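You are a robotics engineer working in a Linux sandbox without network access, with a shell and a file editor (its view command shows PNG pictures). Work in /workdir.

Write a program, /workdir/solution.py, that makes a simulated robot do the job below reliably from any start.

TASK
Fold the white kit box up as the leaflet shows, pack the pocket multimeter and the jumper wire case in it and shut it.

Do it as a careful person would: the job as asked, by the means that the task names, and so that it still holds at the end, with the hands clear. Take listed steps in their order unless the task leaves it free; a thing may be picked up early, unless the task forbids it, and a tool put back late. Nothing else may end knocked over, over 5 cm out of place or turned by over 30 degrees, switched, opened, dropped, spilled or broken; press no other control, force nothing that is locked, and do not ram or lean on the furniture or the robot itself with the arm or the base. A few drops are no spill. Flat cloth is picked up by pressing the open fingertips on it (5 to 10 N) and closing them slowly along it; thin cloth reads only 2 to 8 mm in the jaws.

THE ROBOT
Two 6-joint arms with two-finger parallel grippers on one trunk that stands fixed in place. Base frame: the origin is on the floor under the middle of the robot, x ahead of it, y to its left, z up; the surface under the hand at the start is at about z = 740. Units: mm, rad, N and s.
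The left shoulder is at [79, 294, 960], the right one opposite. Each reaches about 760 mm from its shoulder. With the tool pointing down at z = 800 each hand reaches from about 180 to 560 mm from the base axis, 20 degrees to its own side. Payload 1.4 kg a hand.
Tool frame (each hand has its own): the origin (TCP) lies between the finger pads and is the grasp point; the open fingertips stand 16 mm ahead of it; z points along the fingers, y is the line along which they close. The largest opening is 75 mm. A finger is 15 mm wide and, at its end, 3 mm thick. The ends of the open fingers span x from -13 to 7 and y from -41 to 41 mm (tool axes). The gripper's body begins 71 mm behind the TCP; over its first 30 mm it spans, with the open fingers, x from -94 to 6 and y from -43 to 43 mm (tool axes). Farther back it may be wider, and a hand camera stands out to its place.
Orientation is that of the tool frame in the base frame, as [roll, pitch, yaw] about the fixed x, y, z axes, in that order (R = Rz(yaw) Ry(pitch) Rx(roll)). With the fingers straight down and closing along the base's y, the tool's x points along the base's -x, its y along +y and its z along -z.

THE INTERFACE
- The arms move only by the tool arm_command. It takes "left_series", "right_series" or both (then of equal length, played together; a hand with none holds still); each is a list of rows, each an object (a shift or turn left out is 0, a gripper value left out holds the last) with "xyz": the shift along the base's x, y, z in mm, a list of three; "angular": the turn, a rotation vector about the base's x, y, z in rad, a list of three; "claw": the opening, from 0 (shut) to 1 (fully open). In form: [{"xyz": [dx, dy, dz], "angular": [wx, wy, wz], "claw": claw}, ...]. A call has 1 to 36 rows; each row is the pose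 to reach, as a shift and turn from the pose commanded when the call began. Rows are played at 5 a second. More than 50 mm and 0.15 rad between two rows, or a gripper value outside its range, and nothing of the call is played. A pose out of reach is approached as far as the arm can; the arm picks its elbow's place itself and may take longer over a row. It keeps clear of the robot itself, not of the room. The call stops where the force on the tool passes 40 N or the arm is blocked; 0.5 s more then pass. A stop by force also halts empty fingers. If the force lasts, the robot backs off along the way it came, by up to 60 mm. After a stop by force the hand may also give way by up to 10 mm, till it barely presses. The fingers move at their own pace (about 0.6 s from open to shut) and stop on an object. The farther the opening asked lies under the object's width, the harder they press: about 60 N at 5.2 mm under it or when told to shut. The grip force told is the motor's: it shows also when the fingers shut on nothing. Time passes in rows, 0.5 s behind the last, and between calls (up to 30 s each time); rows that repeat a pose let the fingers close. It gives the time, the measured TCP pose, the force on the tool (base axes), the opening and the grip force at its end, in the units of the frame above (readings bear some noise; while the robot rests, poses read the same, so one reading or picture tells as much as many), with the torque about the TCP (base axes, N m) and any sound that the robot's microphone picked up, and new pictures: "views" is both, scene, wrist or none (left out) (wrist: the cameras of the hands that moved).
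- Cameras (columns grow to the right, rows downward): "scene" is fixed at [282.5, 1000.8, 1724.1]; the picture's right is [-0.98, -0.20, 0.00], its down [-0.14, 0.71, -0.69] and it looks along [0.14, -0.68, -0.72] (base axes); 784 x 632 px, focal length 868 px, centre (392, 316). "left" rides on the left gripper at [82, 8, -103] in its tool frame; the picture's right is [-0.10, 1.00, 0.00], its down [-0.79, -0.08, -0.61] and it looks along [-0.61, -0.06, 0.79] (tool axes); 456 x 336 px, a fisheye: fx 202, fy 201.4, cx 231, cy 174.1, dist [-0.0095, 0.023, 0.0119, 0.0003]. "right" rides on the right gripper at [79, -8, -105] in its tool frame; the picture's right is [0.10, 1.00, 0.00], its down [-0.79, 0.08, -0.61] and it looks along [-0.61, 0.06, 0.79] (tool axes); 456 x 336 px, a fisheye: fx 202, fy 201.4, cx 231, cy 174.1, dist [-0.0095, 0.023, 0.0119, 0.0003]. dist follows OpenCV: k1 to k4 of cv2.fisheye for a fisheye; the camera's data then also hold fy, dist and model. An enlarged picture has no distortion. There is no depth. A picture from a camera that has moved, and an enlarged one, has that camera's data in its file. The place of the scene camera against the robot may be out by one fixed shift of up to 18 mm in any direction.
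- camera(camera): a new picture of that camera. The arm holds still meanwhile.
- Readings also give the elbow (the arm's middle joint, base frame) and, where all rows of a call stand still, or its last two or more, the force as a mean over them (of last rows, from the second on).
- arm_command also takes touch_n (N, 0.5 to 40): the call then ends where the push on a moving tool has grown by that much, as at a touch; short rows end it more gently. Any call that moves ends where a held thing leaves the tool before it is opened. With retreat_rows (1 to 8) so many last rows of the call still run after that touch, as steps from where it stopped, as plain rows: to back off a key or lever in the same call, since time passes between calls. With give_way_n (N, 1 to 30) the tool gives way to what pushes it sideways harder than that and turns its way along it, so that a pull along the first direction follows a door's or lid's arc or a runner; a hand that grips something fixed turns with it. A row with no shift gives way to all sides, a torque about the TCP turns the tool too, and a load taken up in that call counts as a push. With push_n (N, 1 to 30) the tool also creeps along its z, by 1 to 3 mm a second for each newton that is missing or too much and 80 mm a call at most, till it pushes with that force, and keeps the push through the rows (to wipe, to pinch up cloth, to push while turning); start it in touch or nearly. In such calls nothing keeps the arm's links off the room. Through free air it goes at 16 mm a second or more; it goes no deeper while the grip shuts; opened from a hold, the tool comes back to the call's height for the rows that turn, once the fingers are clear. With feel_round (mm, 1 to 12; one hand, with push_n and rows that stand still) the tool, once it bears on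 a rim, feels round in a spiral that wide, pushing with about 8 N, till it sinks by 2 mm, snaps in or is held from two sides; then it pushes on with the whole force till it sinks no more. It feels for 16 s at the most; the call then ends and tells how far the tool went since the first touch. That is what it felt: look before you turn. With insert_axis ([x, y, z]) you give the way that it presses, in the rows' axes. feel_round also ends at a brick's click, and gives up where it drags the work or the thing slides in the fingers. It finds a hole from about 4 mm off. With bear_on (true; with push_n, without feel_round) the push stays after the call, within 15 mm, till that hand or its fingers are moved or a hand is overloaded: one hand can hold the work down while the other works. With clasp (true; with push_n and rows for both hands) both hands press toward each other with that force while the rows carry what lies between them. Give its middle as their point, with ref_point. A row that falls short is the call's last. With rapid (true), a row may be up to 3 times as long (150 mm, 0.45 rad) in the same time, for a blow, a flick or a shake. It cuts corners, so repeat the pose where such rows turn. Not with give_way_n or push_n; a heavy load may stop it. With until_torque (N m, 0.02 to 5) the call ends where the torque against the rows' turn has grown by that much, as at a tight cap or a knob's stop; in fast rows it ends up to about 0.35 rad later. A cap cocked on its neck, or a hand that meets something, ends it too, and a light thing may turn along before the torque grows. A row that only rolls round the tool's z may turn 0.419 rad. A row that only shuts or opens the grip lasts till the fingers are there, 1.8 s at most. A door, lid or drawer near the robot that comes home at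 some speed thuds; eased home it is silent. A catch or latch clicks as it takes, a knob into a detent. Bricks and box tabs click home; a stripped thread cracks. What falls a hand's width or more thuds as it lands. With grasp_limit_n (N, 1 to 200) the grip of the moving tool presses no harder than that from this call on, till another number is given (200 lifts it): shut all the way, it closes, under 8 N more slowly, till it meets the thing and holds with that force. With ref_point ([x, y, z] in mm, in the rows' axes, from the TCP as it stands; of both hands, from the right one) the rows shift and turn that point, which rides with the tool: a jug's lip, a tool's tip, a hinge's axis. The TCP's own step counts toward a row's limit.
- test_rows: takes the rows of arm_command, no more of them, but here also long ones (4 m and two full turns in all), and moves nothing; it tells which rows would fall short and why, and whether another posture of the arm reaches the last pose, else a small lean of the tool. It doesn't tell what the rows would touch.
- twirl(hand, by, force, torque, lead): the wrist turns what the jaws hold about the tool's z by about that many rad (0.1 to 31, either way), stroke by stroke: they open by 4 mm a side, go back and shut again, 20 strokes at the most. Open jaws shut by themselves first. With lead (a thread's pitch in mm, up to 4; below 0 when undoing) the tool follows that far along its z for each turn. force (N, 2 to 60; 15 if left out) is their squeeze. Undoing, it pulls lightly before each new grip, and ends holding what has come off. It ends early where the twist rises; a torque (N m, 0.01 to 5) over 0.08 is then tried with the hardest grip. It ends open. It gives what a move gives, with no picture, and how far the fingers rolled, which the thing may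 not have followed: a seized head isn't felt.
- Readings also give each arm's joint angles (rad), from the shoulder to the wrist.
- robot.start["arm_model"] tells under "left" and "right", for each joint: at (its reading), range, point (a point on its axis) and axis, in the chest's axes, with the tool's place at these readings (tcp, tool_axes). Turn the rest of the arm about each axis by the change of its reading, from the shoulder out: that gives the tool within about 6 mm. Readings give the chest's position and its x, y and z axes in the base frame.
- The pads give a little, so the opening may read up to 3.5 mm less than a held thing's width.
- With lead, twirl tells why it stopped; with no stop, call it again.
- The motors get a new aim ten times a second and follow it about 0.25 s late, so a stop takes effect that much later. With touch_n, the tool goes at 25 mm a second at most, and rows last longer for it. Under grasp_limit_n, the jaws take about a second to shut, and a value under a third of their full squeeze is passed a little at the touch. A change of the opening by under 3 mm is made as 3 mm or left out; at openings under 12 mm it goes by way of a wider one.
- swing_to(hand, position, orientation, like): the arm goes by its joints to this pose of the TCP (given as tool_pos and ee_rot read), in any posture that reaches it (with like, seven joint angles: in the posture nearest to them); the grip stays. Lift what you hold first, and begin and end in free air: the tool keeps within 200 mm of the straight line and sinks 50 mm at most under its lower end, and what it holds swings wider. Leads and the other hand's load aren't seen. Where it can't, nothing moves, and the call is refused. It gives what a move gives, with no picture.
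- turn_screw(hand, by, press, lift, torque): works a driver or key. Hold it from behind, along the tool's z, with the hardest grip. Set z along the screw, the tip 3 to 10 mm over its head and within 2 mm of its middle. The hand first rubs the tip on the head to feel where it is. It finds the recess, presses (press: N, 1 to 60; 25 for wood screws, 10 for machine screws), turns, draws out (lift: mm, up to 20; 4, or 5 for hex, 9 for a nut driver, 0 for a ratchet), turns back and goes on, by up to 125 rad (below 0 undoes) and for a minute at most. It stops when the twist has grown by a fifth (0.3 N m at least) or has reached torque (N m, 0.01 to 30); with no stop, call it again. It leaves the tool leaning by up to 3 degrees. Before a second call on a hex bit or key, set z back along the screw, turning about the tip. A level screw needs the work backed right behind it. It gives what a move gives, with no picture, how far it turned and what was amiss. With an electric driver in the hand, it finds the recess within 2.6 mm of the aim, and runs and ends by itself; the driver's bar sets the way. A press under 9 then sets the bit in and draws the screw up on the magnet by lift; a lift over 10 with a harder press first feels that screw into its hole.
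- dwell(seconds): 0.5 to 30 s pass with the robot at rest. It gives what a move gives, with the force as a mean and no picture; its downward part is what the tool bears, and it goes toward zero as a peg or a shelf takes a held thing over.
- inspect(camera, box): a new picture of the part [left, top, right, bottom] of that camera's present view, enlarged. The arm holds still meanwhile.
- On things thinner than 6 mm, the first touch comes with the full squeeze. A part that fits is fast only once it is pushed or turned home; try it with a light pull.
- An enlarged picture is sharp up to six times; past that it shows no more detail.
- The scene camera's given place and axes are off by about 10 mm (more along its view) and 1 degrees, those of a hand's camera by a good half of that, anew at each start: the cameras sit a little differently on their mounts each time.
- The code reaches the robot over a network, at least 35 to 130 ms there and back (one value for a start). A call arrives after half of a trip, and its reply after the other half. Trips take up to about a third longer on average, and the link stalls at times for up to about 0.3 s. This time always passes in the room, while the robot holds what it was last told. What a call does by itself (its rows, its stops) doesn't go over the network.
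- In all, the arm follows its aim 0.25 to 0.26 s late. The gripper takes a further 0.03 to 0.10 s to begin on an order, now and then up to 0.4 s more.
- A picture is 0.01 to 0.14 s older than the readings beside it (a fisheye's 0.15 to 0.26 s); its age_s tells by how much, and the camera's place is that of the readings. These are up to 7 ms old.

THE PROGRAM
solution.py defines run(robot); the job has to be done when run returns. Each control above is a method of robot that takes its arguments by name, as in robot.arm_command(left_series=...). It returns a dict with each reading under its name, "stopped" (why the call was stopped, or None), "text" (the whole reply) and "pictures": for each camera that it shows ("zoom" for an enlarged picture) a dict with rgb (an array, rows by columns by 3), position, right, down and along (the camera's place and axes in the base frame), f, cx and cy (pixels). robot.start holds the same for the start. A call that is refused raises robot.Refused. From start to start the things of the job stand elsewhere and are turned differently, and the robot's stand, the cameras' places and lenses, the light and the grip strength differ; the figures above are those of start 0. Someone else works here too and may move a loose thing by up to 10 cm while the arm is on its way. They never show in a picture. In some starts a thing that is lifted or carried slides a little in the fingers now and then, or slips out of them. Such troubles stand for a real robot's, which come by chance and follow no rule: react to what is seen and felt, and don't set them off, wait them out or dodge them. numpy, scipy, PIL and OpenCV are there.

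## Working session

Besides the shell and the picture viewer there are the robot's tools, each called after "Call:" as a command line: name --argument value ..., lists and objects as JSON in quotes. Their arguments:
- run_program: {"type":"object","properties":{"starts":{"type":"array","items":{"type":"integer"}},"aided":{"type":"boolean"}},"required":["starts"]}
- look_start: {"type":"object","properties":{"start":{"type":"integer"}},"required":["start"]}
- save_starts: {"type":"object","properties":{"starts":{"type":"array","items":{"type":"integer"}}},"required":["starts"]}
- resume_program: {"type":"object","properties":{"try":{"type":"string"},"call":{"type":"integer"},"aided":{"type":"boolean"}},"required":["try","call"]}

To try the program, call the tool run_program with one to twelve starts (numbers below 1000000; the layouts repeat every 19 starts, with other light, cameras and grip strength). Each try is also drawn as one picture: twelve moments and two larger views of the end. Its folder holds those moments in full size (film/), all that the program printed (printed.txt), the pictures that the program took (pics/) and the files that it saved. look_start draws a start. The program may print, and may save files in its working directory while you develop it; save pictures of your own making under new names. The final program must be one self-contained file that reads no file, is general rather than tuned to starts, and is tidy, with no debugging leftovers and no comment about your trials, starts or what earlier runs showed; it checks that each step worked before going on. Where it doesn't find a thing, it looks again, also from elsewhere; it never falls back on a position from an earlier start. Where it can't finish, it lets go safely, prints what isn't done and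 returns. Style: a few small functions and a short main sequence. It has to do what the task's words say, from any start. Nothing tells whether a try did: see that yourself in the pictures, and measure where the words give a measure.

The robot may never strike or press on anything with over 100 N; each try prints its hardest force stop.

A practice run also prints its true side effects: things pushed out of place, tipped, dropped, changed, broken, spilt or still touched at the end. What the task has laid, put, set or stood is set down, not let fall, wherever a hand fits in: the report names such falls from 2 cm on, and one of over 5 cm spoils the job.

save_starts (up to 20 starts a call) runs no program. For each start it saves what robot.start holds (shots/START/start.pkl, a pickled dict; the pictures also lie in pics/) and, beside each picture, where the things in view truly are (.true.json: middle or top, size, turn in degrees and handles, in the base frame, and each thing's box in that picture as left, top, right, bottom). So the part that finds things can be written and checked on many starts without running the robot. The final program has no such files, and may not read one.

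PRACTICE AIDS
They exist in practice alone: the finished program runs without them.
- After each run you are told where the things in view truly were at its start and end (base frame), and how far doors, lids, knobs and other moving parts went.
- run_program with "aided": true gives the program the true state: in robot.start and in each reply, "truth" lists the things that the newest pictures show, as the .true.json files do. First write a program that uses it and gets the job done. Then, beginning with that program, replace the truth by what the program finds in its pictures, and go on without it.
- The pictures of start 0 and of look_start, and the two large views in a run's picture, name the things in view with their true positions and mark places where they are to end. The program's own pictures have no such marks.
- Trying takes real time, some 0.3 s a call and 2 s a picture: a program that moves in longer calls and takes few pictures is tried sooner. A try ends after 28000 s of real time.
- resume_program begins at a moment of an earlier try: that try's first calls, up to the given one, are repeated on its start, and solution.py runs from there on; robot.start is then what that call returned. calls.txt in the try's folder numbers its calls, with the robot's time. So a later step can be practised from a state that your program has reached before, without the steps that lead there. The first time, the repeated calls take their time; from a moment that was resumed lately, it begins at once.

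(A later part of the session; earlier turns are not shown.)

```bash
cd /workdir; grep -n "lock_front\|propped\|press \|push \|seated\|squeezed\|over \|click\|prop the\|press the wall\|roll the" runs/094_start52/log.txt | cut -c1-260 | head -120
```

```text
92: plan roll the wall over right -45 0 1 7.8 arm
94: [656.5] over r [ 39. -53.1 27.8][ 38.8 -101.4 28.1] e[ 0.4 -0.5 -9.6][-0.4 0. -0.2] w48.3 F[-1 0 4] t | d1,1,0.2 fw=90 wt=12 iw=121
95: [662.5] squeezed r [ 38.1 -74.2 8.8][ 38.1 -82.6 8.8] e[-0.4 0.8 -0.7][-0.5 -0.1 -0.1] w8.4 F[-2 -1 16] t | d1,1,0.2 lfe=90 fw=91 wt=58 iw=122
96: plan prop the inner wall 10 12.4 stand
98: [673.9] propped l [-54.7 -63. -3. ][-54.7 -70.6 7.2] e[-4.7 0.5 -8.7][1.5 0.1 0.1] w12.7 F[ 2 0 17] t | d1,0,0.4 lfe=90
99: plan press the wall home 0 0 0 -55 25.0 strain
101: [684.2] push l [-54.4 -62.2 -2.7][-54.4 -69.6 7.2] e[-4.5 0.9 -8.6][1.5 0.1 0.2] w12.4 F[ 1 0 18] t | d1,1,0.3 lfe=90 wt=53
102: [689.6] press r [ -7.1 -73. 42.9][ -7.1 -73. 42.9] e[ -3.2 -5.4 -10. ][-1.3 0.6 -0.2] w0.0 F[ 1 1 24] t[0 0 0 0 0 0] | d1,1,0.3 lfe=90 fw=90 wt=70 iw=106
103: [690.8] push l [-54.6 -61.7 -2.8][-54.6 -70.7 9.7] e[-4.5 0.6 -7.6][ 0.9 0.4 -0.1] w15.4 F[ 0 0 18] t | d1,1,0.3 lfe=90 fw=90 wt=70 iw=106
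104: [692.2] push l [-55. -60.2 -2.8][-54.9 -71.5 12.7] e[-4.9 1. -6.1][0.8 0.4 0.1] w19.2 F[ 0 2 18] t | d1,1,0.3 lfe=90 fw=90 wt=70 iw=106
105: [693.4] push l [-54.5 -60.5 -2.6][-54.5 -69.3 9.4] e[-4.5 2. -7.6][1.1 0.2 0.2] w14.9 F[ 0 2 18] t | d1,1,0.3 lfe=90 fw=90 wt=70 iw=106
106: [694.8] push l [-54.6 -58.5 -2.8][-54.6 -72.4 16.8] e[-4.5 1.5 -4.1][ 0.2 0.4 -0.3] w24.0 F[-1 2 20] t | d1,1,0.3 lfe=90 fw=90 wt=70 iw=108
107: [696.0] push l [-54.5 -59.2 -2.5][-54.4 -66.5 7.6] e[-4.3 4. -8.5][ 0.9 0.6 -0.1] w12.4 F[ 0 3 18] t | d1,1,0.3 lfe=90 fw=90 wt=70 iw=108
108: [700.8] seated l [-54.6 -62.4 -3. ][-54.6 -69.7 7. ] e[-4.7 0.7 -8.8][ 1.5 -0.3 -0. ] w12.4 F[ 1 1 19] t | d1,1,0.3 lfe=90 fw=90 wt=70 iw=107
109: [702.2] push l [-54.1 -61.1 -2.9][-54.1 -71.8 12.1] e[-4.1 0.5 -6.4][ 0.7 -0.1 -0.1] w18.4 F[ 1 0 17] t | d1,1,0.3 lfe=90 fw=90 wt=70 iw=108
110: [703.6] push l [-54.3 -61.5 -2.9][-54.3 -69.1 7.7] e[-4.3 1.5 -8.6][ 0.9 -0.1 -0.1] w13.0 F[ 0 0 18] t | d1,1,0.3 lfe=90 fw=90 wt=70 iw=108
111: [706.6] push l [-54.2 -61.6 -2.8][-54.2 -71.1 10.3] e[-4.2 0.5 -7.2][ 0.9 0.1 -0. ] w16.2 F[-1 1 19] t | d1,1,0.3 lfe=90 fw=90 wt=65 iw=111
112: [712.0] press r [ -8. -73. 42.3][ -8. -73. 42.3] e[ -4.1 -5.4 -10.6][-1.4 0.7 0.1] w0.0 F[ 0 1 27] t[0 0 0 0 0 0] | d1,1,0.3 lfe=90 fw=90 wt=70 iw=107
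113: [713.2] push l [-54.1 -61.6 -2.9][-54.1 -71.1 10.2] e[-4.1 0.5 -7.3][ 0.9 0.1 -0. ] w16.2 F[ 0 0 18] t | d1,1,0.3 lfe=90 fw=90 wt=70 iw=107
114: [714.6] push l [-54.3 -60.4 -2.8][-54.2 -72. 13.5] e[-4.1 0.8 -5.7][ 0.5 0.6 -0.2] w20.0 F[ 0 1 17] t | d1,1,0.3 lfe=90 fw=90 wt=70 iw=107
115: [716.0] push l [-54.1 -60.4 -2.8][-54. -69.2 9.3] e[-4. 2.1 -7.7][1.1 0.5 0.1] w14.9 F[ 0 1 17] t | d1,1,0.3 lfe=90 fw=90 wt=70 iw=107
116: [717.4] push l [-54.3 -58.7 -2.9][-54.2 -72.2 16.3] e[-4.2 1.5 -4.5][-0. 0.6 -0.1] w23.5 F[ 1 2 18] t | d1,1,0.3 lfe=90 fw=90 wt=70 iw=107
117: [718.8] push l [-54.3 -59.3 -2.6][-54.2 -66.5 7.3] e[-4.2 4. -8.7][0.8 0.8 0.2] w12.2 F[ 2 1 18] t | d0,1,0.3 lfe=90 fw=90 wt=70 iw=107
118: [723.6] seated l [-53.5 -62.3 -2.9][-53.6 -69.6 6.9] e[-3.6 0.8 -8.8][ 1.6 -0. 0.1] w12.2 F[ 0 1 18] t | d0,1,0.3 lfe=90 fw=90 wt=70 iw=107
119: [725.0] push l [-54.3 -60.9 -3.1][-54.2 -72.2 12.4] e[-4.3 0.3 -6.4][1. 0.2 0.2] w19.2 F[ 0 1 18] t | d0,1,0.3 lfe=90 fw=90 wt=70 iw=108
120: [726.4] push l [-54.6 -61.3 -2.9][-54.5 -68.9 7.2] e[-4.6 1.7 -8.7][1.6 0.2 0.3] w12.7 F[ 0 1 19] t | d0,1,0.3 lfe=90 fw=90 wt=70 iw=108
121: [729.7] push l [-54.6 -61. -2.8][-54.5 -72. 12.6] e[-4.4 0.4 -6.2][ 0.6 0.6 -0.1] w18.9 F[ 0 0 20] t | d0,1,0.3 lfe=90 fw=90 wt=65 iw=113
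122: [735.2] press r [ -9. -77.2 42.7][ -9. -77.2 42.7] e[ -5. -6.6 -10.3][-1.6 1. 0.3] w0.0 F[ 2 2 27] t[ 0 -1 0 0 0 0] | d0,1,0.3 lfe=90 fw=90 wt=70 iw=108
123: [736.4] push l [-54.4 -61.1 -2.8][-54.3 -72.1 12.5] e[-4.2 0.3 -6.3][ 0.5 0.6 -0.1] w18.9 F[-1 0 18] t | d0,1,0.3 lfe=90 fw=90 wt=70 iw=108
124: [737.6] push l [-54.7 -61.1 -2.9][-54.5 -72.5 13.2] e[-4.5 0.1 -6. ][ 0.4 0.5 -0.1] w19.7 F[ 0 2 19] t | d0,1,0.3 lfe=90 fw=90 wt=70 iw=108
125: [738.8] push l [-54.4 -61.3 -2.8][-54.3 -69.7 8.8] e[-4.4 1.4 -8. ][1.1 0.5 0.2] w14.3 F[ 0 1 18] t | d0,1,0.3 lfe=90 fw=90 wt=70 iw=108
126: [740.2] push l [-54.7 -59.2 -2.8][-54.7 -72.9 16.9] e[-4.6 0.9 -4.2][-0. 0.3 -0.4] w24.0 F[ 1 2 18] t | d0,1,0.3 lfe=90 fw=90 wt=70 iw=109
127: [741.6] push l [-54.3 -59.7 -2.8][-54.1 -67.2 7.5] e[-4.2 3.4 -8.6][1.3 0.6 0.4] w12.7 F[ 0 2 19] t | d0,1,0.3 lfe=90 fw=90 wt=70 iw=109
128: [746.7] seated l [-53.4 -62.1 -2.9][-53.4 -69.6 7.3] e[-3.4 1. -8.7][ 1.3 -0. 0.2] w12.7 F[ 0 0 19] t | d0,1,0.3 lfe=90 fw=90 wt=70 iw=109
129: [748.1] push l [-54.1 -61.2 -3.1][-54.1 -72.1 12. ] e[-4.1 0.3 -6.6][ 0.8 -0. 0.2] w18.6 F[ 1 0 18] t | d0,1,0.3 lfe=90 fw=90 wt=70 iw=109
130: [749.5] push l [-54.3 -61.8 -2.7][-54.3 -69.7 7.9] e[-4.4 1.1 -8.3][1.2 0.2 0.4] w13.2 F[-1 1 19] t | d0,1,0.3 lfe=90 fw=90 wt=70 iw=109
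131: [752.9] push l [-54.2 -61.5 -2.6][-54.1 -71. 10.6] e[-4.1 0.7 -7. ][0.9 0.4 0.2] w16.2 F[ 0 1 18] t | d0,1,0.3 lfe=90 fw=90 wt=65 iw=111
132: [760.4] press r [-11.1 -72.5 37.8][-11.1 -72.5 37.8] e[ -6.9 -6.6 -15.1][-2.5 1.7 -0.2] w0.0 F[ 2 0 30] t[0 0 0 0 0 0] | d0,1,0.3 lfe=90 fw=90 wt=70 iw=107
133: [761.6] push l [-54. -61.5 -2.7][-54. -71.2 10.6] e[-4. 0.6 -7. ][0.9 0.2 0.2] w16.5 F[ 0 0 18] t | d0,1,0.3 lfe=90 fw=90 wt=70 iw=107
134: [762.8] push l [-54.4 -60.4 -2.9][-54.4 -72.2 13.5] e[-4.4 0.6 -5.7][ 0.7 0.1 -0. ] w20.2 F[ 1 0 18] t | d0,1,0.3 lfe=90 fw=90 wt=70 iw=107
135: [764.0] push l [-54.4 -60.8 -2.8][-54.3 -69.5 9.3] e[-4.3 1.7 -7.8][1. 0.5 0.2] w14.9 F[ 0 1 18] t | d0,1,0.3 lfe=90 fw=90 wt=70 iw=107
136: [765.2] push l [-54.2 -59. -3.2][-54.1 -72.8 16.3] e[-4.1 1.1 -4.6][ 0.3 0.6 -0.2] w23.8 F[-1 2 18] t | d0,1,0.3 lfe=90 fw=90 wt=70 iw=107
137: [766.4] push l [-54.3 -59.7 -2.6][-54.2 -67. 7.3] e[-4.2 3.5 -8.6][1.5 0.8 0.3] w12.4 F[ 1 2 19] t | d0,1,0.3 lfe=90 fw=90 wt=70 iw=107
138: [771.2] seated l [-52.6 -61.3 -3.7][-52.7 -68.6 6.3] e[-2.7 1.9 -9.6][ 1.2 -0.2 0.2] w12.4 F[ 0 -1 18] t | d0,0,0.2 lfe=90 fw=90 wt=70 iw=107
139: [772.6] push l [-52.9 -60.6 -3. ][-52.8 -71.8 12.6] e[-2.9 0.8 -6.2][0.7 0.2 0.2] w19.2 F[ 0 0 18] t | d0,0,0.2 lfe=90 fw=90 wt=70 iw=107
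140: [774.0] push l [-52.6 -61.3 -3. ][-52.6 -69. 7.5] e[-2.7 1.7 -8.7][1.3 0.1 0.3] w13.0 F[ 0 0 17] t | d0,0,0.2 lfe=90 fw=90 wt=70 iw=107
141: [777.1] push l [-53. -61.3 -2.8][-52.9 -68.8 7.4] e[-3. 1.8 -8.6][1.3 0.2 0.2] w12.7 F[ 0 0 18] t | d0,0,0.2 lfe=90 fw=89 wt=65 iw=107
142: [784.8] press r [-10.1 -79.4 38.7][-10.1 -79.4 38.7] e[ -5.9 -6.7 -14.3][-1.7 1.4 0.2] w0.0 F[ 1 2 29] t[0 0 0 0 0 0] | d0,0,0.2 lfe=90 fw=89 wt=72 iw=100
143: [786.1] push l [-53.1 -60.6 -2.9][-53.1 -69.9 10. ] e[-3.1 1.6 -7.4][ 0.9 0.3 -0. ] w15.9 F[ 0 0 18] t | d0,0,0.2 lfe=90 fw=89 wt=72 iw=100
144: [787.5] push l [-53.3 -59.1 -2.9][-53.2 -70.6 13.1] e[-3.3 2.1 -6. ][0.7 0.2 0.2] w19.7 F[ 0 1 19] t | d0,0,0.2 lfe=90 fw=89 wt=72 iw=100
145: [788.8] push l [-53. -59.5 -2.5][-52.9 -67.9 9.1] e[-3. 3.2 -7.7][1. 0.5 0.4] w14.3 F[ 0 1 18] t | d0,0,0.2 lfe=90 fw=89 wt=72 iw=100
146: [790.2] push l [-53.1 -57.2 -3. ][-52.9 -71.3 16.7] e[-3. 2.7 -4.2][0.7 0.5 0.1] w24.3 F[ 1 2 20] t | d0,0,0.2 lfe=90 fw=89 wt=72 iw=101
147: [791.6] push l [-52.6 -57.9 -2.9][-52.4 -65.5 7.6] e[-2.5 5.2 -8.6][1.1 0.7 0.2] w13.0 F[ 0 2 19] t | d0,0,0.2 lfe=90 fw=89 wt=72 iw=101
148: [796.3] seated l [-52.8 -60.4 -3. ][-52.7 -68. 7.2] e[-2.8 2.6 -8.7][1.6 0.2 0.4] w12.7 F[-1 0 19] t | d0,0,0.2 lfe=90 fw=89 wt=72 iw=101
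149: [797.7] push l [-54.3 -59.6 -3.1][-54.3 -70.5 12.3] e[-4.2 1.9 -6.5][ 0.5 0.4 -0.3] w18.9 F[ 1 2 18] t | d0,0,0.2 lfe=90 fw=89 wt=72 iw=101
150: [799.1] push l [-54.2 -59.9 -2.6][-54.2 -67.2 7.4] e[-4.2 3.3 -8.6][1.1 0.3 0.1] w12.4 F[ 0 1 18] t | d0,0,0.2 lfe=90 fw=89 wt=72 iw=101
151: [802.3] push l [-54.5 -59.9 -2.7][-54.3 -71.1 13.1] e[-4.3 1.5 -5.9][ 0.4 0.6 -0.1] w19.4 F[ 1 0 19] t | d0,-0,0.2 lfe=90 fw=90 wt=65 iw=109
152: [807.9] press r [ -9.8 -70.1 39.4][ -9.8 -70.1 39.4] e[ -5.6 -6.4 -13.6][-2. 1.5 -0.1] w0.0 F[ 0 0 27] t[0 0 0 0 0 0] | d0,-0,0.3 lfe=90 fw=89 wt=70 iw=104
153: [809.1] push l [-54.2 -59.9 -2.9][-54.1 -71.3 13.1] e[-4.1 1.3 -6. ][0.4 0.5 0. ] w19.7 F[ 0 2 18] t | d0,-0,0.3 lfe=90 fw=89 wt=70 iw=104
154: [810.3] push l [-54.2 -59.9 -2.9][-54.1 -71.3 13.1] e[-4.1 1.3 -6. ][0.4 0.5 0. ] w19.7 F[ 0 2 19] t | d0,-0,0.3 lfe=90 fw=89 wt=70 iw=104
155: [811.5] push l [-54.3 -60.4 -2.6][-54.1 -68.6 8.7] e[-4.2 2.4 -8. ][0.9 0.6 0.2] w14.0 F[-1 2 19] t | d0,-0,0.3 lfe=90 fw=89 wt=70 iw=104
156: [812.9] push l [-54.2 -58.3 -2.7][-54. -72.1 16.9] e[-3.9 1.7 -4.1][ 0.3 0.7 -0.4] w24.0 F[ 1 1 18] t | d0,-0,0.3 lfe=90 fw=89 wt=70 iw=104
157: [814.3] push l [-54. -58.8 -2.8][-53.8 -66.3 7.4] e[-3.9 4.3 -8.7][1.4 0.5 0.5] w12.7 F[ 0 2 20] t | d0,-0,0.3 lfe=90 fw=89 wt=70 iw=104
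158: [819.1] seated l [-53.3 -61.8 -3.1][-53.3 -69.4 7.1] e[-3.3 1.2 -8.9][ 1.5 -0. 0.2] w12.7 F[ 0 0 19] t | d0,-0,0.3 lfe=90 fw=89 wt=70 iw=104
159: [820.5] push l [-53.5 -61.1 -3. ][-53.5 -71.9 11.9] e[-3.5 0.4 -6.5][ 0.8 -0. 0.1] w18.4 F[ 1 1 19] t | d0,-0,0.3 lfe=90 fw=90 wt=70 iw=105
160: [821.7] push l [-53.8 -61.3 -2.9][-53.8 -69.1 7.8] e[-3.8 1.7 -8.5][1.1 0.1 0.3] w13.2 F[ 0 1 17] t | d0,-0,0.3 lfe=90 fw=89 wt=70 iw=105
162:[835.5] #37 lock_front front wall 163/191s2 163/190s1 > fw=49 wt=50 iw=52 372,57,7.2 | d1,-2,0.2 fw=52 wt=42 iw=72
163: plan roll the wall over right -45 0 1 8.1 arm
166: [856.3] over r [ 38.2 -47.2 17.1][ 38.2 -81.2 16.8] e[ -0.2 1.7 -14.6][ 0.6 0.3 -0. ] w34.0 F[-1 -1 2] t | d1,1,0.4 fw=86 iw=94
167: [862.5] squeezed r [ 37.8 -74.3 4.7][ 37.8 -82.7 4.8] e[-0.7 0.7 -4.8][-0.4 0. -0.1] w8.4 F[ 4 4 15] t | d1,1,0.4 fw=90 wt=59 iw=120
168: plan prop the inner wall 10 11.6 stand
170: [873.9] propped l [-54.2 -63. -3.1][-54.2 -70.5 7.1] e[-4.3 0.6 -8.9][ 1.4 -0.1 0.1] w12.7 F[ 0 0 18] t | d1,1,0.4 
171: plan press the wall home 0 0 0 -55 25.0 strain
173: [884.2] push l [-54. -62.6 -2.9][-54. -69.9 7.1] e[-4.3 0.9 -8.8][ 1.4 -0. 0.1] w12.4 F[ 1 1 18] t | d2,1,0.2 iw=116
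174: [889.5] press r [ -8.4 -70.8 43.6][ -8.4 -70.8 43.6] e[-4.4 -3.2 -9.4][-1.2 0.9 0.2] w0.0 F[ 0 0 26] t[0 0 0 0 0 0] | d2,1,0.2 wt=70 iw=106
175: [890.9] push l [-53.7 -62. -3. ][-53.7 -71.1 9.5] e[-4.1 0.7 -7.7][ 1.1 -0. 0.3] w15.4 F[ 1 0 18] t | d2,1,0.2 wt=70 iw=106
176: [892.3] push l [-53.7 -60.1 -2.7][-53.7 -71.9 13.7] e[-4. 1.2 -5.5][ 0.8 0.3 -0.1] w20.2 F[ 0 2 19] t | d2,1,0.2 wt=70 iw=106
177: [893.7] push l [-53.6 -60.5 -2.8][-53.5 -69.3 9.4] e[-3.9 2.3 -7.7][1.1 0.3 0.3] w15.1 F[ 1 1 19] t | d2,1,0.2 wt=70 iw=106
178: [895.0] push l [-53.7 -58.9 -3. ][-53.5 -72.5 16.4] e[-3.8 1.6 -4.5][ 0.1 0.7 -0.3] w23.8 F[ 0 2 19] t | d2,1,0.2 wt=70 iw=106
179: [896.5] push l [-53.8 -59.3 -2.7][-53.7 -66.6 7.3] e[-4. 4.3 -8.7][1.1 0.6 0.4] w12.4 F[ 1 2 18] t | d2,0,0.2 wt=70 iw=106
180: [901.7] seated l [-53.4 -62.8 -2.7][-53.4 -70.1 7.3] e[-3.7 0.7 -8.6][ 1.4 -0. 0.2] w12.4 F[-1 1 18] t | d1,0,0.3 wt=70 iw=106
181: [903.1] push l [-53.8 -61. -2.8][-53.8 -72.2 12.7] e[-4. 0.6 -6.1][ 0.7 0.3 -0.3] w19.2 F[ 0 1 18] t | d1,0,0.3 wt=70 iw=107
182: [904.5] push l [-53.6 -61.7 -2.7][-53.6 -69.2 7.6] e[-3.9 1.7 -8.5][1.1 0.2 0.1] w12.7 F[ 0 0 18] t | d1,0,0.3 wt=70 iw=107
183: [907.7] push l [-53.7 -61.5 -2.8][-53.6 -70.8 10. ] e[-4. 1.1 -7.4][0.9 0.4 0.1] w15.9 F[ 0 2 19] t | d1,0,0.3 wt=66 iw=109
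184: [914.1] press r [-10. -73.6 42.5][-10. -73.6 42.5] e[ -5.9 -5.9 -10.4][-1.8 1. 0.1] w0.0 F[ 2 2 28] t[ 0 -1 1 0 0 0] | d1,0,0.3 wt=70 iw=105
185: [915.3] push l [-53.5 -61.4 -3. ][-53.4 -70.9 10.2] e[-3.8 1.1 -7.4][0.9 0.4 0.1] w16.2 F[ 0 0 18] t | d1,0,0.2 wt=70 iw=105
186: [916.5] push l [-53.5 -60.3 -2.9][-53.4 -72. 13.4] e[-3.6 1.1 -5.9][ 0.5 0.6 -0.2] w20.0 F[ 0 2 17] t | d1,0,0.2 wt=70 iw=105
187: [917.7] push l [-53.6 -60.6 -2.7][-53.5 -69.2 9.1] e[-3.9 2.3 -7.8][1.2 0.6 0.2] w14.6 F[ 0 2 18] t | d1,0,0.2 wt=70 iw=105
188: [919.1] push l [-53.8 -59. -2.9][-53.8 -72.3 16.1] e[-4. 1.7 -4.6][ 0.1 0.6 -0.4] w23.2 F[ 0 2 17] t | d1,0,0.2 wt=70 iw=105
189: [920.5] push l [-53.3 -59.6 -2.8][-53.2 -67.2 7.7] e[-3.5 3.9 -8.6][0.9 0.9 0.1] w13.0 F[ 0 2 18] t | d1,0,0.2 wt=70 iw=105
190: [925.7] seated l [-56.4 -62.2 -3.7][-56.3 -70. 6.7] e[-6.6 1. -9.4][ 1.6 0.3 -0.1] w13.0 F[ 0 2 18] t | d1,0,0.3 wt=70 iw=105
191: [927.1] push l [-56. -60.6 -3.1][-56. -71.7 12.2] e[-6.2 1.1 -6.5][ 0.8 0.5 -0.3] w18.9 F[ 1 1 18] t | d1,0,0.3 wt=70 iw=106
192: [928.5] push l [-55.7 -61.3 -2.7][-55.7 -68.8 7.6] e[-5.9 2.1 -8.5][ 1.1 0.6 -0.3] w12.7 F[ 0 2 19] t | d1,0,0.3 wt=70 iw=106
193: [931.6] push l [-56.4 -60.6 -3. ][-56.3 -72. 13.1] e[-6.5 0.9 -6.1][ 0.5 0.8 -0.4] w19.7 F[ 0 1 19] t | d1,0,0.3 wt=66 iw=111
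194: [936.1] press r [-10.5 -76.7 42.6][-10.5 -76.7 42.6] e[ -6.5 -6. -10.4][-1.8 1.1 0.1] w0.0 F[ 0 0 26] t[ 0 -1 1 0 0 0] | d1,0,0.3 wt=70 iw=107
195: [937.3] push l [-56.2 -60.7 -3. ][-56.1 -72.1 13.1] e[-6.3 0.8 -6.1][ 0.5 0.7 -0.4] w19.7 F[ 2 1 18] t | d1,0,0.3 wt=70 iw=107
196: [938.5] push l [-56.2 -60.7 -3. ][-56.1 -72.1 13.1] e[-6.3 0.8 -6.1][ 0.5 0.7 -0.4] w19.7 F[ 0 1 19] t | d1,0,0.3 wt=70 iw=107
197: [939.7] push l [-56. -61.2 -2.9][-55.9 -69.7 9. ] e[-6.1 1.7 -8. ][ 1. 0.6 -0.3] w14.6 F[ 1 1 17] t | d1,0,0.3 wt=70 iw=107
198: [940.9] push l [-55.7 -59.2 -2.8][-55.5 -73.2 17.1] e[-5.6 1.1 -4.1][ 0.1 1.2 -0.6] w24.3 F[ 0 1 19] t | d1,0,0.3 wt=70 iw=108
199: [942.1] push l [-55.6 -60.2 -2.7][-55.5 -67.9 8. ] e[-5.8 3.2 -8.4][0.8 0.7 0.2] w13.2 F[ 2 2 18] t | d1,0,0.3 wt=70 iw=108
200: [947.2] seated l [-53.2 -61.8 -2.9][-53.3 -69.6 7.5] e[-3.6 1.4 -8.5][ 1.6 -0. 0.1] w13.0 F[ 0 0 17] t | d1,-0,0.3 wt=70 iw=107
201: [948.7] push l [-53.9 -61.7 -3.4][-53.8 -72.6 11.7] e[-4.2 0.1 -6.8][1. 0.3 0.2] w18.6 F[ 1 0 19] t | d1,-0,0.3 wt=70 iw=108
202: [950.0] push l [-54.3 -61.6 -3. ][-54.2 -69.5 7.6] e[-4.6 1.6 -8.6][1.4 0.4 0.2] w13.2 F[ 1 0 17] t | d1,-0,0.3 wt=70 iw=108
203: [953.2] push l [-54.1 -61.9 -2.7][-54.1 -71.4 10.4] e[-4.3 0.6 -7.1][ 1. 0.4 -0.1] w16.2 F[ 0 1 19] t | d1,-0,0.3 wt=67 iw=109
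204: [960.8] press r [-11.7 -72.1 38.1][-11.7 -72.1 38.1] e[ -7.5 -6.4 -14.9][-2. 1.7 -0.2] w0.0 F[ 1 0 29] t[0 0 1 0 0 0] | d1,-0,0.3 wt=70 iw=106
205: [962.0] push l [-53.9 -61.9 -2.8][-53.9 -71.4 10.3] e[-4.1 0.5 -7.2][ 1. 0.4 -0.1] w16.2 F[ 1 0 18] t | d1,-0,0.3 wt=70 iw=106
206: [963.4] push l [-54.2 -60.6 -3.1][-54.1 -72.5 13.2] e[-4.4 0.6 -6. ][0.9 0.4 0. ] w20.2 F[ 0 0 19] t | d1,-0,0.3 wt=70 iw=107
207: [964.8] push l [-54.1 -61.2 -3.1][-54. -70. 9.] e[-4.4 1.6 -8. ][1.1 0.4 0.3] w14.9 F[ 1 1 18] t | d1,-0,0.3 wt=70 iw=107
208: [966.1] push l [-54.3 -59.6 -2.9][-54.2 -73.1 16.4] e[-4.4 1. -4.5][-0. 0.6 -0.3] w23.5 F[ 0 1 19] t | d1,-0,0.2 wt=70 iw=107
209: [967.5] push l [-54. -60.2 -2.6][-53.9 -67.5 7.2] e[-4.2 3.3 -8.6][1.5 0.7 0.1] w12.2 F[ 0 1 18] t | d1,-0,0.2 wt=70 iw=107
210: [972.7] seated l [-54.2 -62.5 -3.8][-54.2 -69.8 6. ] e[-4.5 0.9 -9.7][1.7 0. 0.2] w12.2 F[ 2 -1 17] t | d1,-0,0.2 wt=70 iw=106
211: [974.1] push l [-53.4 -60.4 -3.2][-53.4 -71.8 12.5] e[-3.7 1.1 -6.4][ 0.9 0.3 -0.2] w19.4 F[ 1 0 18] t | d1,-0,0.2 wt=70 iw=107
212: [975.5] push l [-53.2 -61.4 -2.9][-53.2 -69.1 7.6] e[-3.5 1.9 -8.5][1.6 0.1 0.2] w13.0 F[ 0 1 19] t | d1,-0,0.2 wt=70 iw=107
213: [978.7] push l [-53.4 -61.4 -2.6][-53.3 -69. 7.6] e[-3.7 2. -8.4][1.4 0.2 0.2] w12.7 F[ 0 0 19] t | d1,-0,0.2 wt=66 iw=106
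214: [984.3] press r [-11.1 -79.9 39.4][-11.1 -79.9 39.4] e[ -7. -7.2 -13.5][-1.9 1.2 0. ] w0.0 F[ 1 1 28] t[ 0 -1 1 0 0 0] | d1,-0,0.2 fw=89 wt=73 iw=99
215: [985.7] push l [-53.4 -61. -2.8][-53.4 -70.3 10. ] e[-3.6 1.6 -7.4][ 1. 0.3 -0.1] w15.9 F[ 0 1 19] t | d1,-0,0.2 fw=89 wt=73 iw=99
216: [987.1] push l [-53.3 -59.3 -2.8][-53.2 -70.8 13.1] e[-3.6 2.2 -5.9][0.9 0.4 0.1] w19.7 F[ 0 3 19] t | d1,-0,0.2 fw=89 wt=73 iw=100
217: [988.3] push l [-53.1 -59.6 -2.9][-53. -68.2 8.9] e[-3.4 3.3 -8. ][1.2 0.4 0.5] w14.6 F[ 1 2 19] t | d1,-0,0.2 fw=89 wt=73 iw=100
218: [989.8] push l [-53.5 -58. -2.9][-53.4 -72. 17. ] e[-3.8 2.3 -4.2][0.1 0.4 0.1] w24.3 F[ 0 3 19] t | d1,-0,0.2 fw=89 wt=72 iw=100
219: [991.0] push l [-53.3 -58.4 -2.5][-53.1 -66.2 8.2] e[-3.5 5. -8.2][0.9 0.9 0.5] w13.2 F[ 0 3 18] t | d1,-0,0.2 fw=89 wt=73 iw=100
```

```bash
cd /workdir; cat src/b_motion.py
```

```text
# ---------------------------------------------------------------- moving

class Step(NamedTuple):
    """Where a hand is truly to be, how wide open, and with what force it is to push there."""
    pose: np.ndarray
    width: float
    force: np.ndarray = np.zeros(3)
    at: np.ndarray = TIP

    def moved(self, offset):
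        return self._replace(pose=shift(*offset) @ self.pose)

    def lifted(self, height):
        return Step(shift(0, 0, height) @ self.pose, self.width, at=self.at)

    def back(self, distance):
        return Step(self.pose @ shift(0, 0, -distance), self.width)

    def toward(self, other, share):
        return Step(blend(self.pose, other.pose, share),
                    *(a + (b - a) * share for a, b in zip(self[1:], other[1:])))


def other(hand):
    return HANDS[hand == 'left']


def parked(hand):
    return Step(chain(hand, np.array([-0.6, 0.0, 1.55, 1.3, np.pi / 2, 0]))[0], WIDEST)


def stride(A, B, pace):
    """How many rows it takes from one pose to the next at so many mm a row."""
    angle = np.linalg.norm(rotvec(B[:3, :3] @ A[:3, :3].T))
    return max(np.linalg.norm(B[:3, 3] - A[:3, 3]), 310 * angle) / pace


def apart(bulk, other_bulk):
    """The room between two arms, the lesser of that in their true and in their commanded postures."""
    pairs = zip(*(b[:, :, FINGERTIP_BALLS:].reshape(2, -1, 4) for b in (bulk, other_bulk)))
    return min((cdist(a[:, :3], b[:, :3]) - a[:, 3:] - b[:, 3]).min() for a, b in pairs) - 8


class Arm:
    def __init__(self, hand, reply):
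        self.hand = hand
        self.errors = ARM_ERRORS
        self.mount = None  # the camera's frame in the tool's
        self.trim = np.zeros(6)  # what is added to the command against the joints' friction
        self.read(reply)
        self.command = self.reading
        self.step = Step(self.pose, WIDEST)

    def read(self, reply):
        turned = Rotation.from_euler('xyz', reply[self.hand + '_ee_rot']).as_matrix()
        self.reading = pose(turned, reply[self.hand + '_tool_pos'])
        self.width, self.joints = reply[self.hand + '_gripper_width'], reply[self.hand + '_joint angles']

    @property
    def pose(self):
        return true_pose(self.hand, self.reading, self.errors)

    def give(self, step):
        """How far the soft joints give under the step's force, and how far the tool then lags and turns."""
        T, axes, points = chain(self.hand, joints_for(self.hand, step.pose))
        give = np.cross(axes, apply(T, step.at) - points) @ step.force / JOINT_STIFFNESS
        return give, np.linalg.norm(give @ np.cross(axes, T[:3, 3] - points)), np.linalg.norm(give @ axes)

    def strain(self, step):
        """The joints' give, cut back to what is allowed, and what share of that the step asks for."""
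        if not step.force.any():
            return np.zeros(6), 0
        give, lag, angle = self.give(step)
        share = max(lag / 145, angle / 0.42, np.abs(give).max() / 0.26)
        return give / max(share, 1), share

    def softness(self, step):
        """An arm that lags far under little force is stopped as blocked. What share of that lag the step asks for."""
        return max((self.give(step)[1] - 3.7 * np.linalg.norm(step.force)) / 42, self.strain(step)[1], 1)

    def aim(self, step):
        """The joint angles to command so that the arm truly rests at the step's pose under the step's force."""
        q = joints_for(self.hand, inverse(footing(self.hand, self.errors)) @ step.pose)
        return q - self.errors[:6] + self.strain(step)[0]

    def command_for(self, step):
        return chain(self.hand, np.clip(self.aim(step) + self.trim, *(JOINT_RANGE + (0.01, -0.01)).T))[0]

    def postures(self, steps):
        """The joint angles at the steps: as they truly will be, and as they are commanded."""
        return np.array([[joints_for(self.hand, step.pose) for step in steps], [self.aim(step) for step in steps]])

    def bulk(self, steps, postures=None, width=None):
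        return np.array([[arm_balls(self.hand, q, width or step.width) for q, step in zip(angles, steps)]
                         for angles in (self.postures(steps) if postures is None else postures)])


class Rig:
    """The robot's two arms and what they must keep clear of."""

    def __init__(self, robot):
        self.robot = robot
        self.arms = {hand: Arm(hand, robot.start) for hand in HANDS}
        self.belief = Belief()
        self.things = {}  # blocks, by name
        self.faces = {}  # the patterns on the items' tops
        self.astray = set()  # the items that have to be looked for
        self.table = None  # the corners of its top
        self.worker = 'left'  # the hand that last came to the box
        self.clicks = 0

    @property
    def box(self):
        return self.belief.box

    def note(self, reply):
        for arm in self.arms.values():
            arm.read(reply)
        self.clicks += ''.join(re.findall('heard.*', reply['text'])).count('click')
        debug_reply(self, reply)
        return reply

    def wait(self, seconds):
        self.note(self.robot.dwell(seconds=seconds))

    def play(self, hand, steps, pace=10, rest=0, squeeze=None):
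        """Lead a hand through the steps at so many mm a row. Returns what a stop has left of them."""
        arm, rows = self.arms[hand], []
        last, command = arm.step, arm.command
        for step in steps:
            count = int(max(stride(last.pose, step.pose, pace), stride(command, arm.command_for(step), pace))) + 1
            for i in range(count):
                between = last.toward(step, (i + 1) / count)
                aim = arm.command_for(between)
                parts = int(stride(command, aim, 45)) + 1
                rows += [(blend(command, aim, (k + 1) / parts), between) for k in range(parts)]
                command = aim
            last = step
        rows += rows[-1:] * rest
        options = {'grasp_limit_n': squeeze} if squeeze else {}
        for first in range(0, len(rows), 36):
            part = rows[first:first + 36]
            series = [{'xyz': (T[:3, 3] - arm.command[:3, 3]).tolist(),
                       'angular': rotvec(T[:3, :3] @ arm.command[:3, :3].T).tolist(),
                       'claw': float(np.clip(step.width / WIDEST, 0, 1))} for T, step in part]
            reply = self.note(self.robot.arm_command(**{hand + '_series': series}, **options))
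            arm.command, arm.step = part[-1]
            if reply['stopped'] or 'out of reach' in reply['text']:
                debug_stop(self, hand, reply, part)
                row = re.search(r'row (\d+)', reply['stopped'] or '')
                left = [step for _, step in rows[first + (min(int(row[1]), len(part)) - 1 if row else 0):]]
                arm.trim = np.zeros(6)
                self.anchor(hand, left[0].width if reply['stopped'] else arm.step.width)
                if reply['stopped']:
                    self.resume(other(hand))
                elif np.linalg.norm(left[-1].force) < 1.5 and stride(arm.pose, left[-1].pose, 20) < 1:
                    break
                return left
        return []

    def anchor(self, hand, width):
        """After a stop the commanded pose is not known. Command the pose that is read."""
        arm = self.arms[hand]
        arm.command, arm.step = arm.reading, Step(arm.pose, width)
        with contextlib.suppress(self.robot.Refused):
            self.note(self.robot.swing_to(
                hand=hand, position=arm.reading[:3, 3].tolist(), like=list(arm.joints),
                orientation=Rotation.from_matrix(arm.reading[:3, :3]).as_euler('xyz').tolist()))

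    def resume(self, hand):
        """A stop slackens both arms. Bring the one that stood still back to its step and its force."""
        step = self.arms[hand].step
        self.anchor(hand, step.width)
        self.move(hand, [step], pace=20)

    def move(self, hand, steps, **options):
        """As play, but it takes the way up again after a stop, with less force."""
        for _ in range(4):
            steps = [step._replace(force=0.85 * step.force) for step in self.play(hand, steps, **options)]
            if not steps:
                return
        raise Failed(f'the {hand} hand is held up')

    def settle(self, hand, within=1.0):
        """Lead the command on till the hand has truly come to its step."""
        arm = self.arms[hand]
        for _ in range(3):
            if stride(arm.pose, arm.step.pose, within) < 1:
                break
            arm.trim = np.clip(arm.trim + joints_for(hand, arm.step.pose) - joints_for(hand, arm.pose), -0.15, 0.15)
            self.move(hand, [arm.step], pace=20, rest=1)

    def grip(self, hand, width, squeeze=FIRM):
        self.move(hand, [self.arms[hand].step._replace(width=width)], rest=2, squeeze=squeeze)
        return self.arms[hand].width

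    def clearance(self, hand, steps, box=None, moving=(), working=True, mate=None, but=(), also=()):
        """The least room, in mm, that the arm has at these steps from its joints' ends and from all around."""
        arm, rest = self.arms[hand], self.arms[other(hand)]
        postures = arm.postures(steps)
        angles = postures.reshape(-1, 6)
        room = {'joints': 150 * np.minimum(angles - JOINT_RANGE[:, 0], JOINT_RANGE[:, 1] - angles).min()}
        room['strain'] = np.interp(max(arm.strain(step)[1] for step in steps), (0.9, 1.1, 1.45, 2), (25, 6, 0, -30))
        if min(room.values()) > -10:
            both = arm.bulk(steps, postures)
            room['arm'] = apart(both, rest.bulk([rest.step]) if mate is None else mate)
            wide = arm.bulk(steps, np.linspace(*postures, 3), WIDEST).reshape(-1, 4)
            room['stand'] = min(block.gaps(wide).min() - 24 for block in STAND)
            bulk = both[0, :, FINGERTIP_BALLS if working else 0:].reshape(-1, 4)
            for block in [TABLE_TOP, *(box or self.box).blocks(moving), *also]:
                room[block.name] = min(2 * block.gaps(bulk).min(), room.get(block.name, np.inf))
            for name, block in self.things.items():
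                if name not in but:
                    room[name] = block.gaps(both[0].reshape(-1, 4)).min() - 8
        self.tightest = min(room, key=room.get)
        return room[self.tightest]

    def alone(self, hand, steps, **options):
        """The clearance with the other arm parked."""
        return self.clearance(hand, steps, mate=self.arms[other(hand)].bulk([parked(other(hand))]), **options)

    def let_go(self, hand):
        """If a hand is pressing on something, lift it off."""
        step = self.arms[hand].step
        if step.force.any():
            self.give_way(other(hand), [step.lifted(60)])
            self.move(hand, [step.lifted(0), step.lifted(60)], pace=20)

    def give_way(self, hand, steps):
        """Park a hand if it is idle and in the way of the other one's steps. Returns whether it was."""
        in_way = self.idle(hand) and apart(self.arms[other(hand)].bulk(steps), self.arms[hand].bulk([self.arms[hand].step])) < 12
        if in_way:
            self.move(hand, self.way_to(hand, parked(hand))[0], pace=42)
        return in_way

    def way_to(self, hand, goal):
        """The lowest way through free air that has room enough, or else the one with the most, and that room."""
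        start = self.arms[hand].step
        ends = min(self.clearance(hand, [start, goal], working=False), 16)
        home, best = joints_for(hand, parked(hand).pose), (None, -np.inf)
        for lift, homeward in sorted(itertools.product((0, 50, 100, 150), (0, 0.3, 0.6, 1)), key=lambda w: w[0] + 200 * w[1]):
            a, b = (joints_for(hand, step.moved(lift * Z).pose) for step in (start, goal))
            middle = (a + b) / 2 * (1 - homeward) + home * homeward
            arc = [*np.linspace(a, middle, 6, endpoint=False), *np.linspace(middle, b, 7)]
            way = [Step(chain(hand, q)[0], goal.width) for q in arc]
            way = [start.moved(lift / 2 * Z)] + way + [goal.moved(lift / 2 * Z), goal]
            best = max(best, (way, self.clearance(hand, way, working=False)), key=lambda pair: pair[1])
            if best[1] > ends - 2:
                break
        return thinned([start] + best[0], 40), best[1]

    def travel(self, hand, goal):
        """Bring a hand to a step through free air."""
        self.let_go(hand)
        arm = self.arms[hand]
        arm.trim, arm.errors = np.zeros(6), self.belief.errors(hand)
        way, room = self.way_to(hand, goal)
        if self.give_way(other(hand), way):
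            way, room = self.way_to(hand, goal)
        debug_travel(self, hand, way, room)
        self.move(hand, way, pace=42)

    def idle(self, hand):
        return not self.arms[hand].step.force.any()

    def park(self, hand):
        if stride(self.arms[hand].step.pose, parked(hand).pose, 10) > 1:
            self.travel(hand, parked(hand))


def thinned(steps, pace):
    """The steps after the first, without those that lie less than a row apart."""
    kept = steps[:1]
    for step, following in zip(steps[1:], steps[2:]):
        if stride(kept[-1].pose, following.pose, pace) > 1:
            kept.append(step)
    return kept[1:] + steps[-1:]


def best_of(what, options, room_of):
    """The option that leaves the most room, less what it costs. Options are pairs of cost and choice."""
    best = (-np.inf, -np.inf, None)
    for cost, option in sorted(options, key=lambda pair: pair[0]):
        if 20 - cost <= best[0]:
            break
        room = room_of(option)
        merit = np.interp(room, (-100, -2, 0, 6, 20), (-2000, -1000, -30, 6, 20)) - cost
        if merit > best[0]:
            best = merit, room, option
    debug_plan(what, best[2], room_of)
    if best[1] < -2:
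        raise NoRoom(f'no room to {what}')
    return best[2]
```

```bash
cd /workdir; grep -n "def peek" -A42 dev/aid.py | cut -c1-200; for s in 38 39 41 42 43 44 45 48 54 55 40; do echo "== $s"; grep -n "propped\|press r\|plan prop\|plan press the wall\|plan roll" runs/094_start$s/log.txt | cut -c1-200 | head -5; done
```

```text
79:def peek(rig,tag,hand):
80-    box=true_box(rig.robot.camera(camera=hand)) if PEEK[0] and TRUTH and tag[0]!=' ' else None
81-    a=rig.arms[hand]; B=inverse(rig.box.frame); e=B[:3,:3]@(a.pose[:3,3]-a.step.pose[:3,3]); de=np.degrees(B[:3,:3]@rotvec(a.pose[:3,:3]@a.step.pose[:3,:3].T))
82-    s=f"{hand[0]} {apply(B@a.pose,(5,a.width/2,16))}{apply(B@a.pose,(5,-a.width/2,16))} e{e}{de} w{a.width} F{np.round(rig.reply[hand+'_contact_force']).astype(int)} t{np.round(np.degrees(a.trim)).
83-    debug(f" [{rig.reply['time_s']}]",tag,' '.join(s.split()),off(rig,box))
84-def key(r): return '/workdir/dev/states/'+'_'.join(f'{v:.1f}' for v in [r['time_s'],*r['left_tool_pos'],*r['right_tool_pos'],*r['left_ee_rot'][:0]])+'.pkl'
85-def nums(f): return np.array(os.path.basename(f)[:-4].split('_'),float)
86-def dump(rig):
87-    D={k:v for k,v in vars(rig).items() if k not in('robot','arms','belief','things','seen','reply')}
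88-    return D,{h:{**vars(a),'step':tuple(a.step)} for h,a in rig.arms.items()},(rig.belief.mean,rig.belief.spread),{k:tuple(b) for k,b in rig.things.items()},TRUTH
89-def restore(rig,S):
90-    vars(rig).update(S[0]); rig.belief.update(*S[2]); rig.things={k:Block(*b) for k,b in S[3].items()}; TRUTH.update(S[4])
91-    for h,a in S[1].items(): vars(rig.arms[h]).update(a); rig.arms[h].step=Step(*a['step'])
92-def debug_done(rig,what):
93-    "a checkpoint"
94-    debug(f"[{rig.reply['time_s']}] #{getattr(rig,'shots',0)}",what,fits(),'>',*[f'{SHORT(k)}={v:.0f}' for k,v in rig.box.angles.items() if abs(v-LAST.get(k,0))>2.5],place_of(rig.box),off(rig,getat
95-    LAST.update(rig.box.angles)
96-    if LOGFILE[0]: pickle.dump(dump(rig),open(key(rig.reply),'wb'))
97-    if LOGFILE[0] and STOP and STOP[0] in what:
98-        STOP[1]-=1
99-        if STOP[1]<=0: raise Enough
100-class Enough(Exception): pass
101-STOP=[]
102-_Rig,_run=Rig,run
103-def job(rig):
104-    global Rig,STAGES
105-    Rig=lambda robot: rig; keep=STAGES
106-    def first(rig):
107-        if rig.table is None: survey(rig); debug_done(rig,'survey')
108-    STAGES=(('finding the things',first),)+STAGES[1:]
109-    try: _run(rig.robot)
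110-    finally: Rig,STAGES=_Rig,keep
111-def go(robot,stop=None,count=1,f=None,batch=False):
112-    BATCH[0]=batch
113-    if stop: STOP[:]=[stop,count]
114-    try: (f or job)(begin(robot))
115-    except Enough: pass
116-    except Failed as e: print('FAILED',e)
117-LAST={}
118-def begin(robot):
119-    rig=Rig(robot); RIG[0]=rig; rig.reply=robot.start; LOGFILE[0]='log.txt'
120-    if robot.start['time_s']>0:
121-        near=[f for f in sorted(glob.glob('/workdir/dev/states/*.pkl'),key=os.path.getmtime) if (np.abs(nums(f)-nums(key(robot.start)))<[1.5]+[.6]*6).all()]
== 38
93: plan roll the wall over right 0 -24 1 4.5 joints
97: plan prop the inner wall 45 7.4 arm
99: [725.4] propped l [-10.9 -63.5 -2.2][ -8.1 -70.6 8. ] e[-9. 0.7 -8. ][ 1.1 1.4 -0.2] w12.8 F[ 0 1 18] t | d2,1,1.0 
100: plan press the wall home 0 0 0 -55 25.0 strain
103: [744.0] press r [ -7.7 -73.6 42.8][ -7.7 -73.6 42.8] e[ -3.7 -6. -10.2][-1.5 1. -0.1] w0.0 F[-1 -1 25] t[0 0 0 0 0 0] | d1,1,0.6 wt=70 iw=107
== 39
80: plan roll the wall over right -45 0 1 4.9 arm
84: plan prop the inner wall 10 13.2 arm
86: [650.0] propped l [-51.6 -62.3 -2.1][-51.5 -69.9 8.1] e[-1.6 1.2 -7.9][1.5 0.1 0.5] w12.7 F[-1 1 19] t | d-2,-0,0.1 
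87: plan press the wall home 0 0 0 -55 25.0 strain
90: [668.2] press r [ -7.8 -72.7 44.6][ -7.8 -72.7 44.6] e[-3.9 -5.1 -8.4][-1.4 0.6 0.1] w0.0 F[ 1 0 25] t[0 0 0 0 0 0] | d-3,-0,-0.1 fw=90 wt=70 iw=108
== 41
100: plan roll the wall over right -45 0 1 9.6 joints
104: plan prop the inner wall 10 13.2 arm
106: [759.1] propped l [-51. -62.7 -1.4][-51.1 -70.3 8.9] e[-1.1 0.9 -7.1][ 1.2 -0.5 -0. ] w12.8 F[ 0 2 20] t | d1,-1,0.3 
107: plan press the wall home 0 0 0 -55 25.0 strain
111: [775.3] press r [ -8.9 -74. 43.8][ -8.9 -74. 43.8] e[-4.9 -6.3 -9.2][-1.8 0.8 0. ] w0.0 F[ 0 0 25] t[0 0 1 0 0 0] | d1,-1,-0.1 wt=85 iw=95
== 42
70: plan roll the wall over right -45 0 1 8.9 joints
74: plan prop the inner wall 10 13.2 arm
76: [618.3] propped l [-50.8 -64.4 -1.5][-50.9 -71.9 8.8] e[-1. -0.8 -7.2][ 1.3 -0.6 0.1] w12.7 F[ 2 2 18] t | d1,-2,0.2 
77: plan press the wall home 0 0 0 -55 22.3 arm
80: [634.7] press r [-10.4 -73.7 44.1][-10.4 -73.7 44.1] e[-6.4 -6.1 -8.9][-1.3 1. 0.4] w0.0 F[ 0 1 25] t[ 0 0 1 -1 0 0] | d1,-2,-0.3 wt=70 iw=109
== 43
84:plan roll the wall over right 0 -24 1 -0.8 joints
88:plan prop the inner wall 45 2.2 arm
90: [666.7] propped l [ -9.2 -61.5 -2.4][ -6.5 -68.5 7.7] e[-7.4 2.7 -8.3][ 1. 1.1 -0.2] w12.6 F[ 0 2 20] t | d-0,-2,0.5 
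91: plan press the wall home 0 0 0 -55 25.0 strain
94: [685.0] press r [ -9.6 -74.3 42.4][ -9.6 -74.3 42.4] e[ -5.7 -6.8 -10.5][-1.3 0.7 0. ] w0.0 F[-1 1 23] t[0 0 0 0 0 0] | d-1,-3,0.4 ls=89 wt=70 iw=104
== 44
91: plan roll the wall over right -45 0 1 4.0 joints
95: plan prop the inner wall 10 13.2 arm
97: [694.7] propped l [-52.5 -63.6 -3.2][-52.6 -71.1 6.8] e[-2.5 -0. -9. ][ 1.6 -0.2 -0.2] w12.5 F[ 0 0 17] t | d5,0,0.3 fw=91 wt=58
98: plan press the wall home 0 0 0 -55 25.0 strain
101: [710.3] press r [ -8.9 -73.5 42.3][ -8.9 -73.5 42.3] e[ -4.8 -5.8 -10.7][-1.6 1.2 0.2] w0.0 F[ 0 0 24] t[0 0 0 0 0 0] | d5,1,0.3 fw=90 wt=69 iw=109
== 45
75: plan roll the wall over right 45 -12 1 9.3 joints
79: plan prop the inner wall 45 12.4 arm
81: [675.2] propped l [ -7.8 -62.5 -0.8][ -5.1 -69.5 9.4] e[-6.1 1.8 -6.7][ 0.9 1.2 -0. ] w12.6 F[-2 3 21] t | d-2,1,0.4 
82: plan press the wall home 0 0 0 -55 25.0 strain
85: [691.9] press r [ -9. -72.2 43.6][ -9. -72.2 43.6] e[-5. -4.6 -9.4][-1.7 1. 0.2] w0.0 F[-1 0 25] t[ 0 1 -1 0 0 0] | d-3,-1,0.2 wt=70 iw=109
== 48
94:plan roll the wall over right 45 -24 1 2.3 arm
98: plan prop the inner wall 3 7.8 right side
100: [743.7] propped l [ -7.5 -60.2 -3. ][ -7.4 -69.6 6. ] e[-2.4 1. -8.3][1.4 0.3 0.1] w13.0 F[-2 2 20] t | d9,2,0.2 ls=88 wt=59
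101: plan press the wall home 0 0 0 -55 20.9 arm
104: [760.4] press r [ -9.4 -71.9 41.6][ -9.4 -71.9 41.6] e[ -5.3 -4.5 -11.4][-0.8 1.4 -0.3] w0.0 F[ 0 2 24] t[0 0 0 0 0 0] | d9,1,0.4 ls=88 fw=90 wt=70 iw=109
== 54
82:plan roll the wall over right -45 0 1 1.9 joints
86: plan prop the inner wall 10 12.8 arm
88: [676.3] propped l [-53.8 -63.6 -1.1][-53.8 -70.9 8.9] e[-3.8 0.1 -7. ][ 1.2 -0.3 -0.1] w12.4 F[-1 0 19] t | d4,-1,-0.2 
89: plan press the wall home 0 0 0 -55 24.2 arm
92: [692.6] press r [ -9. -73. 43.7][ -9. -73. 43.7] e[-5.1 -5.3 -9.2][-1.5 0.8 0.2] w0.0 F[ 0 1 24] t[ 0 0 1 -1 0 0] | d4,-1,-0.3 fw=90 wt=70 iw=109
== 55
89:plan roll the wall over right 45 -24 1 1.8 joints
94: plan prop the inner wall 9 12.1 arm
96: [676.2] propped l [ -8.7 -64.1 -1.4][ -8.8 -71.4 8.6] e[-3.7 -0.4 -7.3][ 1.2 -0.2 -0.4] w12.4 F[ 0 2 19] t | d10,1,0.5 rs=88 rfe=90 wt=57
97: plan press the wall home 0 0 0 -55 25.0 strain
100: [693.2] press r [ -8.7 -72.5 43.9][ -8.7 -72.5 43.9] e[-4.6 -5. -9.1][-1.2 1.2 -0. ] w0.0 F[ 0 2 24] t[0 0 0 0 0 0] | d10,-1,0.5 rs=88 ls=88 rfe=90 wt=70 iw=108
== 40
80: plan roll the wall over right 0 -24 1 6.0 joints
84: plan prop the inner wall 45 9.1 arm
86: [673.5] propped l [ -6.2 -59.7 -1.5][ -3.5 -66.8 8.6] e[-4.6 4.4 -7.4][1.4 1. 0.6] w12.6 F[-1 6 23] t | d-2,-0,0.4 rfe=90
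87: plan press the wall home 0 0 0 -55 25.0 strain
90: [692.6] press r [ -8.9 -73.5 42.6][ -8.9 -73.5 42.6] e[ -4.9 -5.8 -10.3][-1.9 0.9 0.1] w0.0 F[-1 0 25] t[0 0 0 0 0 0] | d-3,-0,0.4 ls=88 wt=72 iw=101
```

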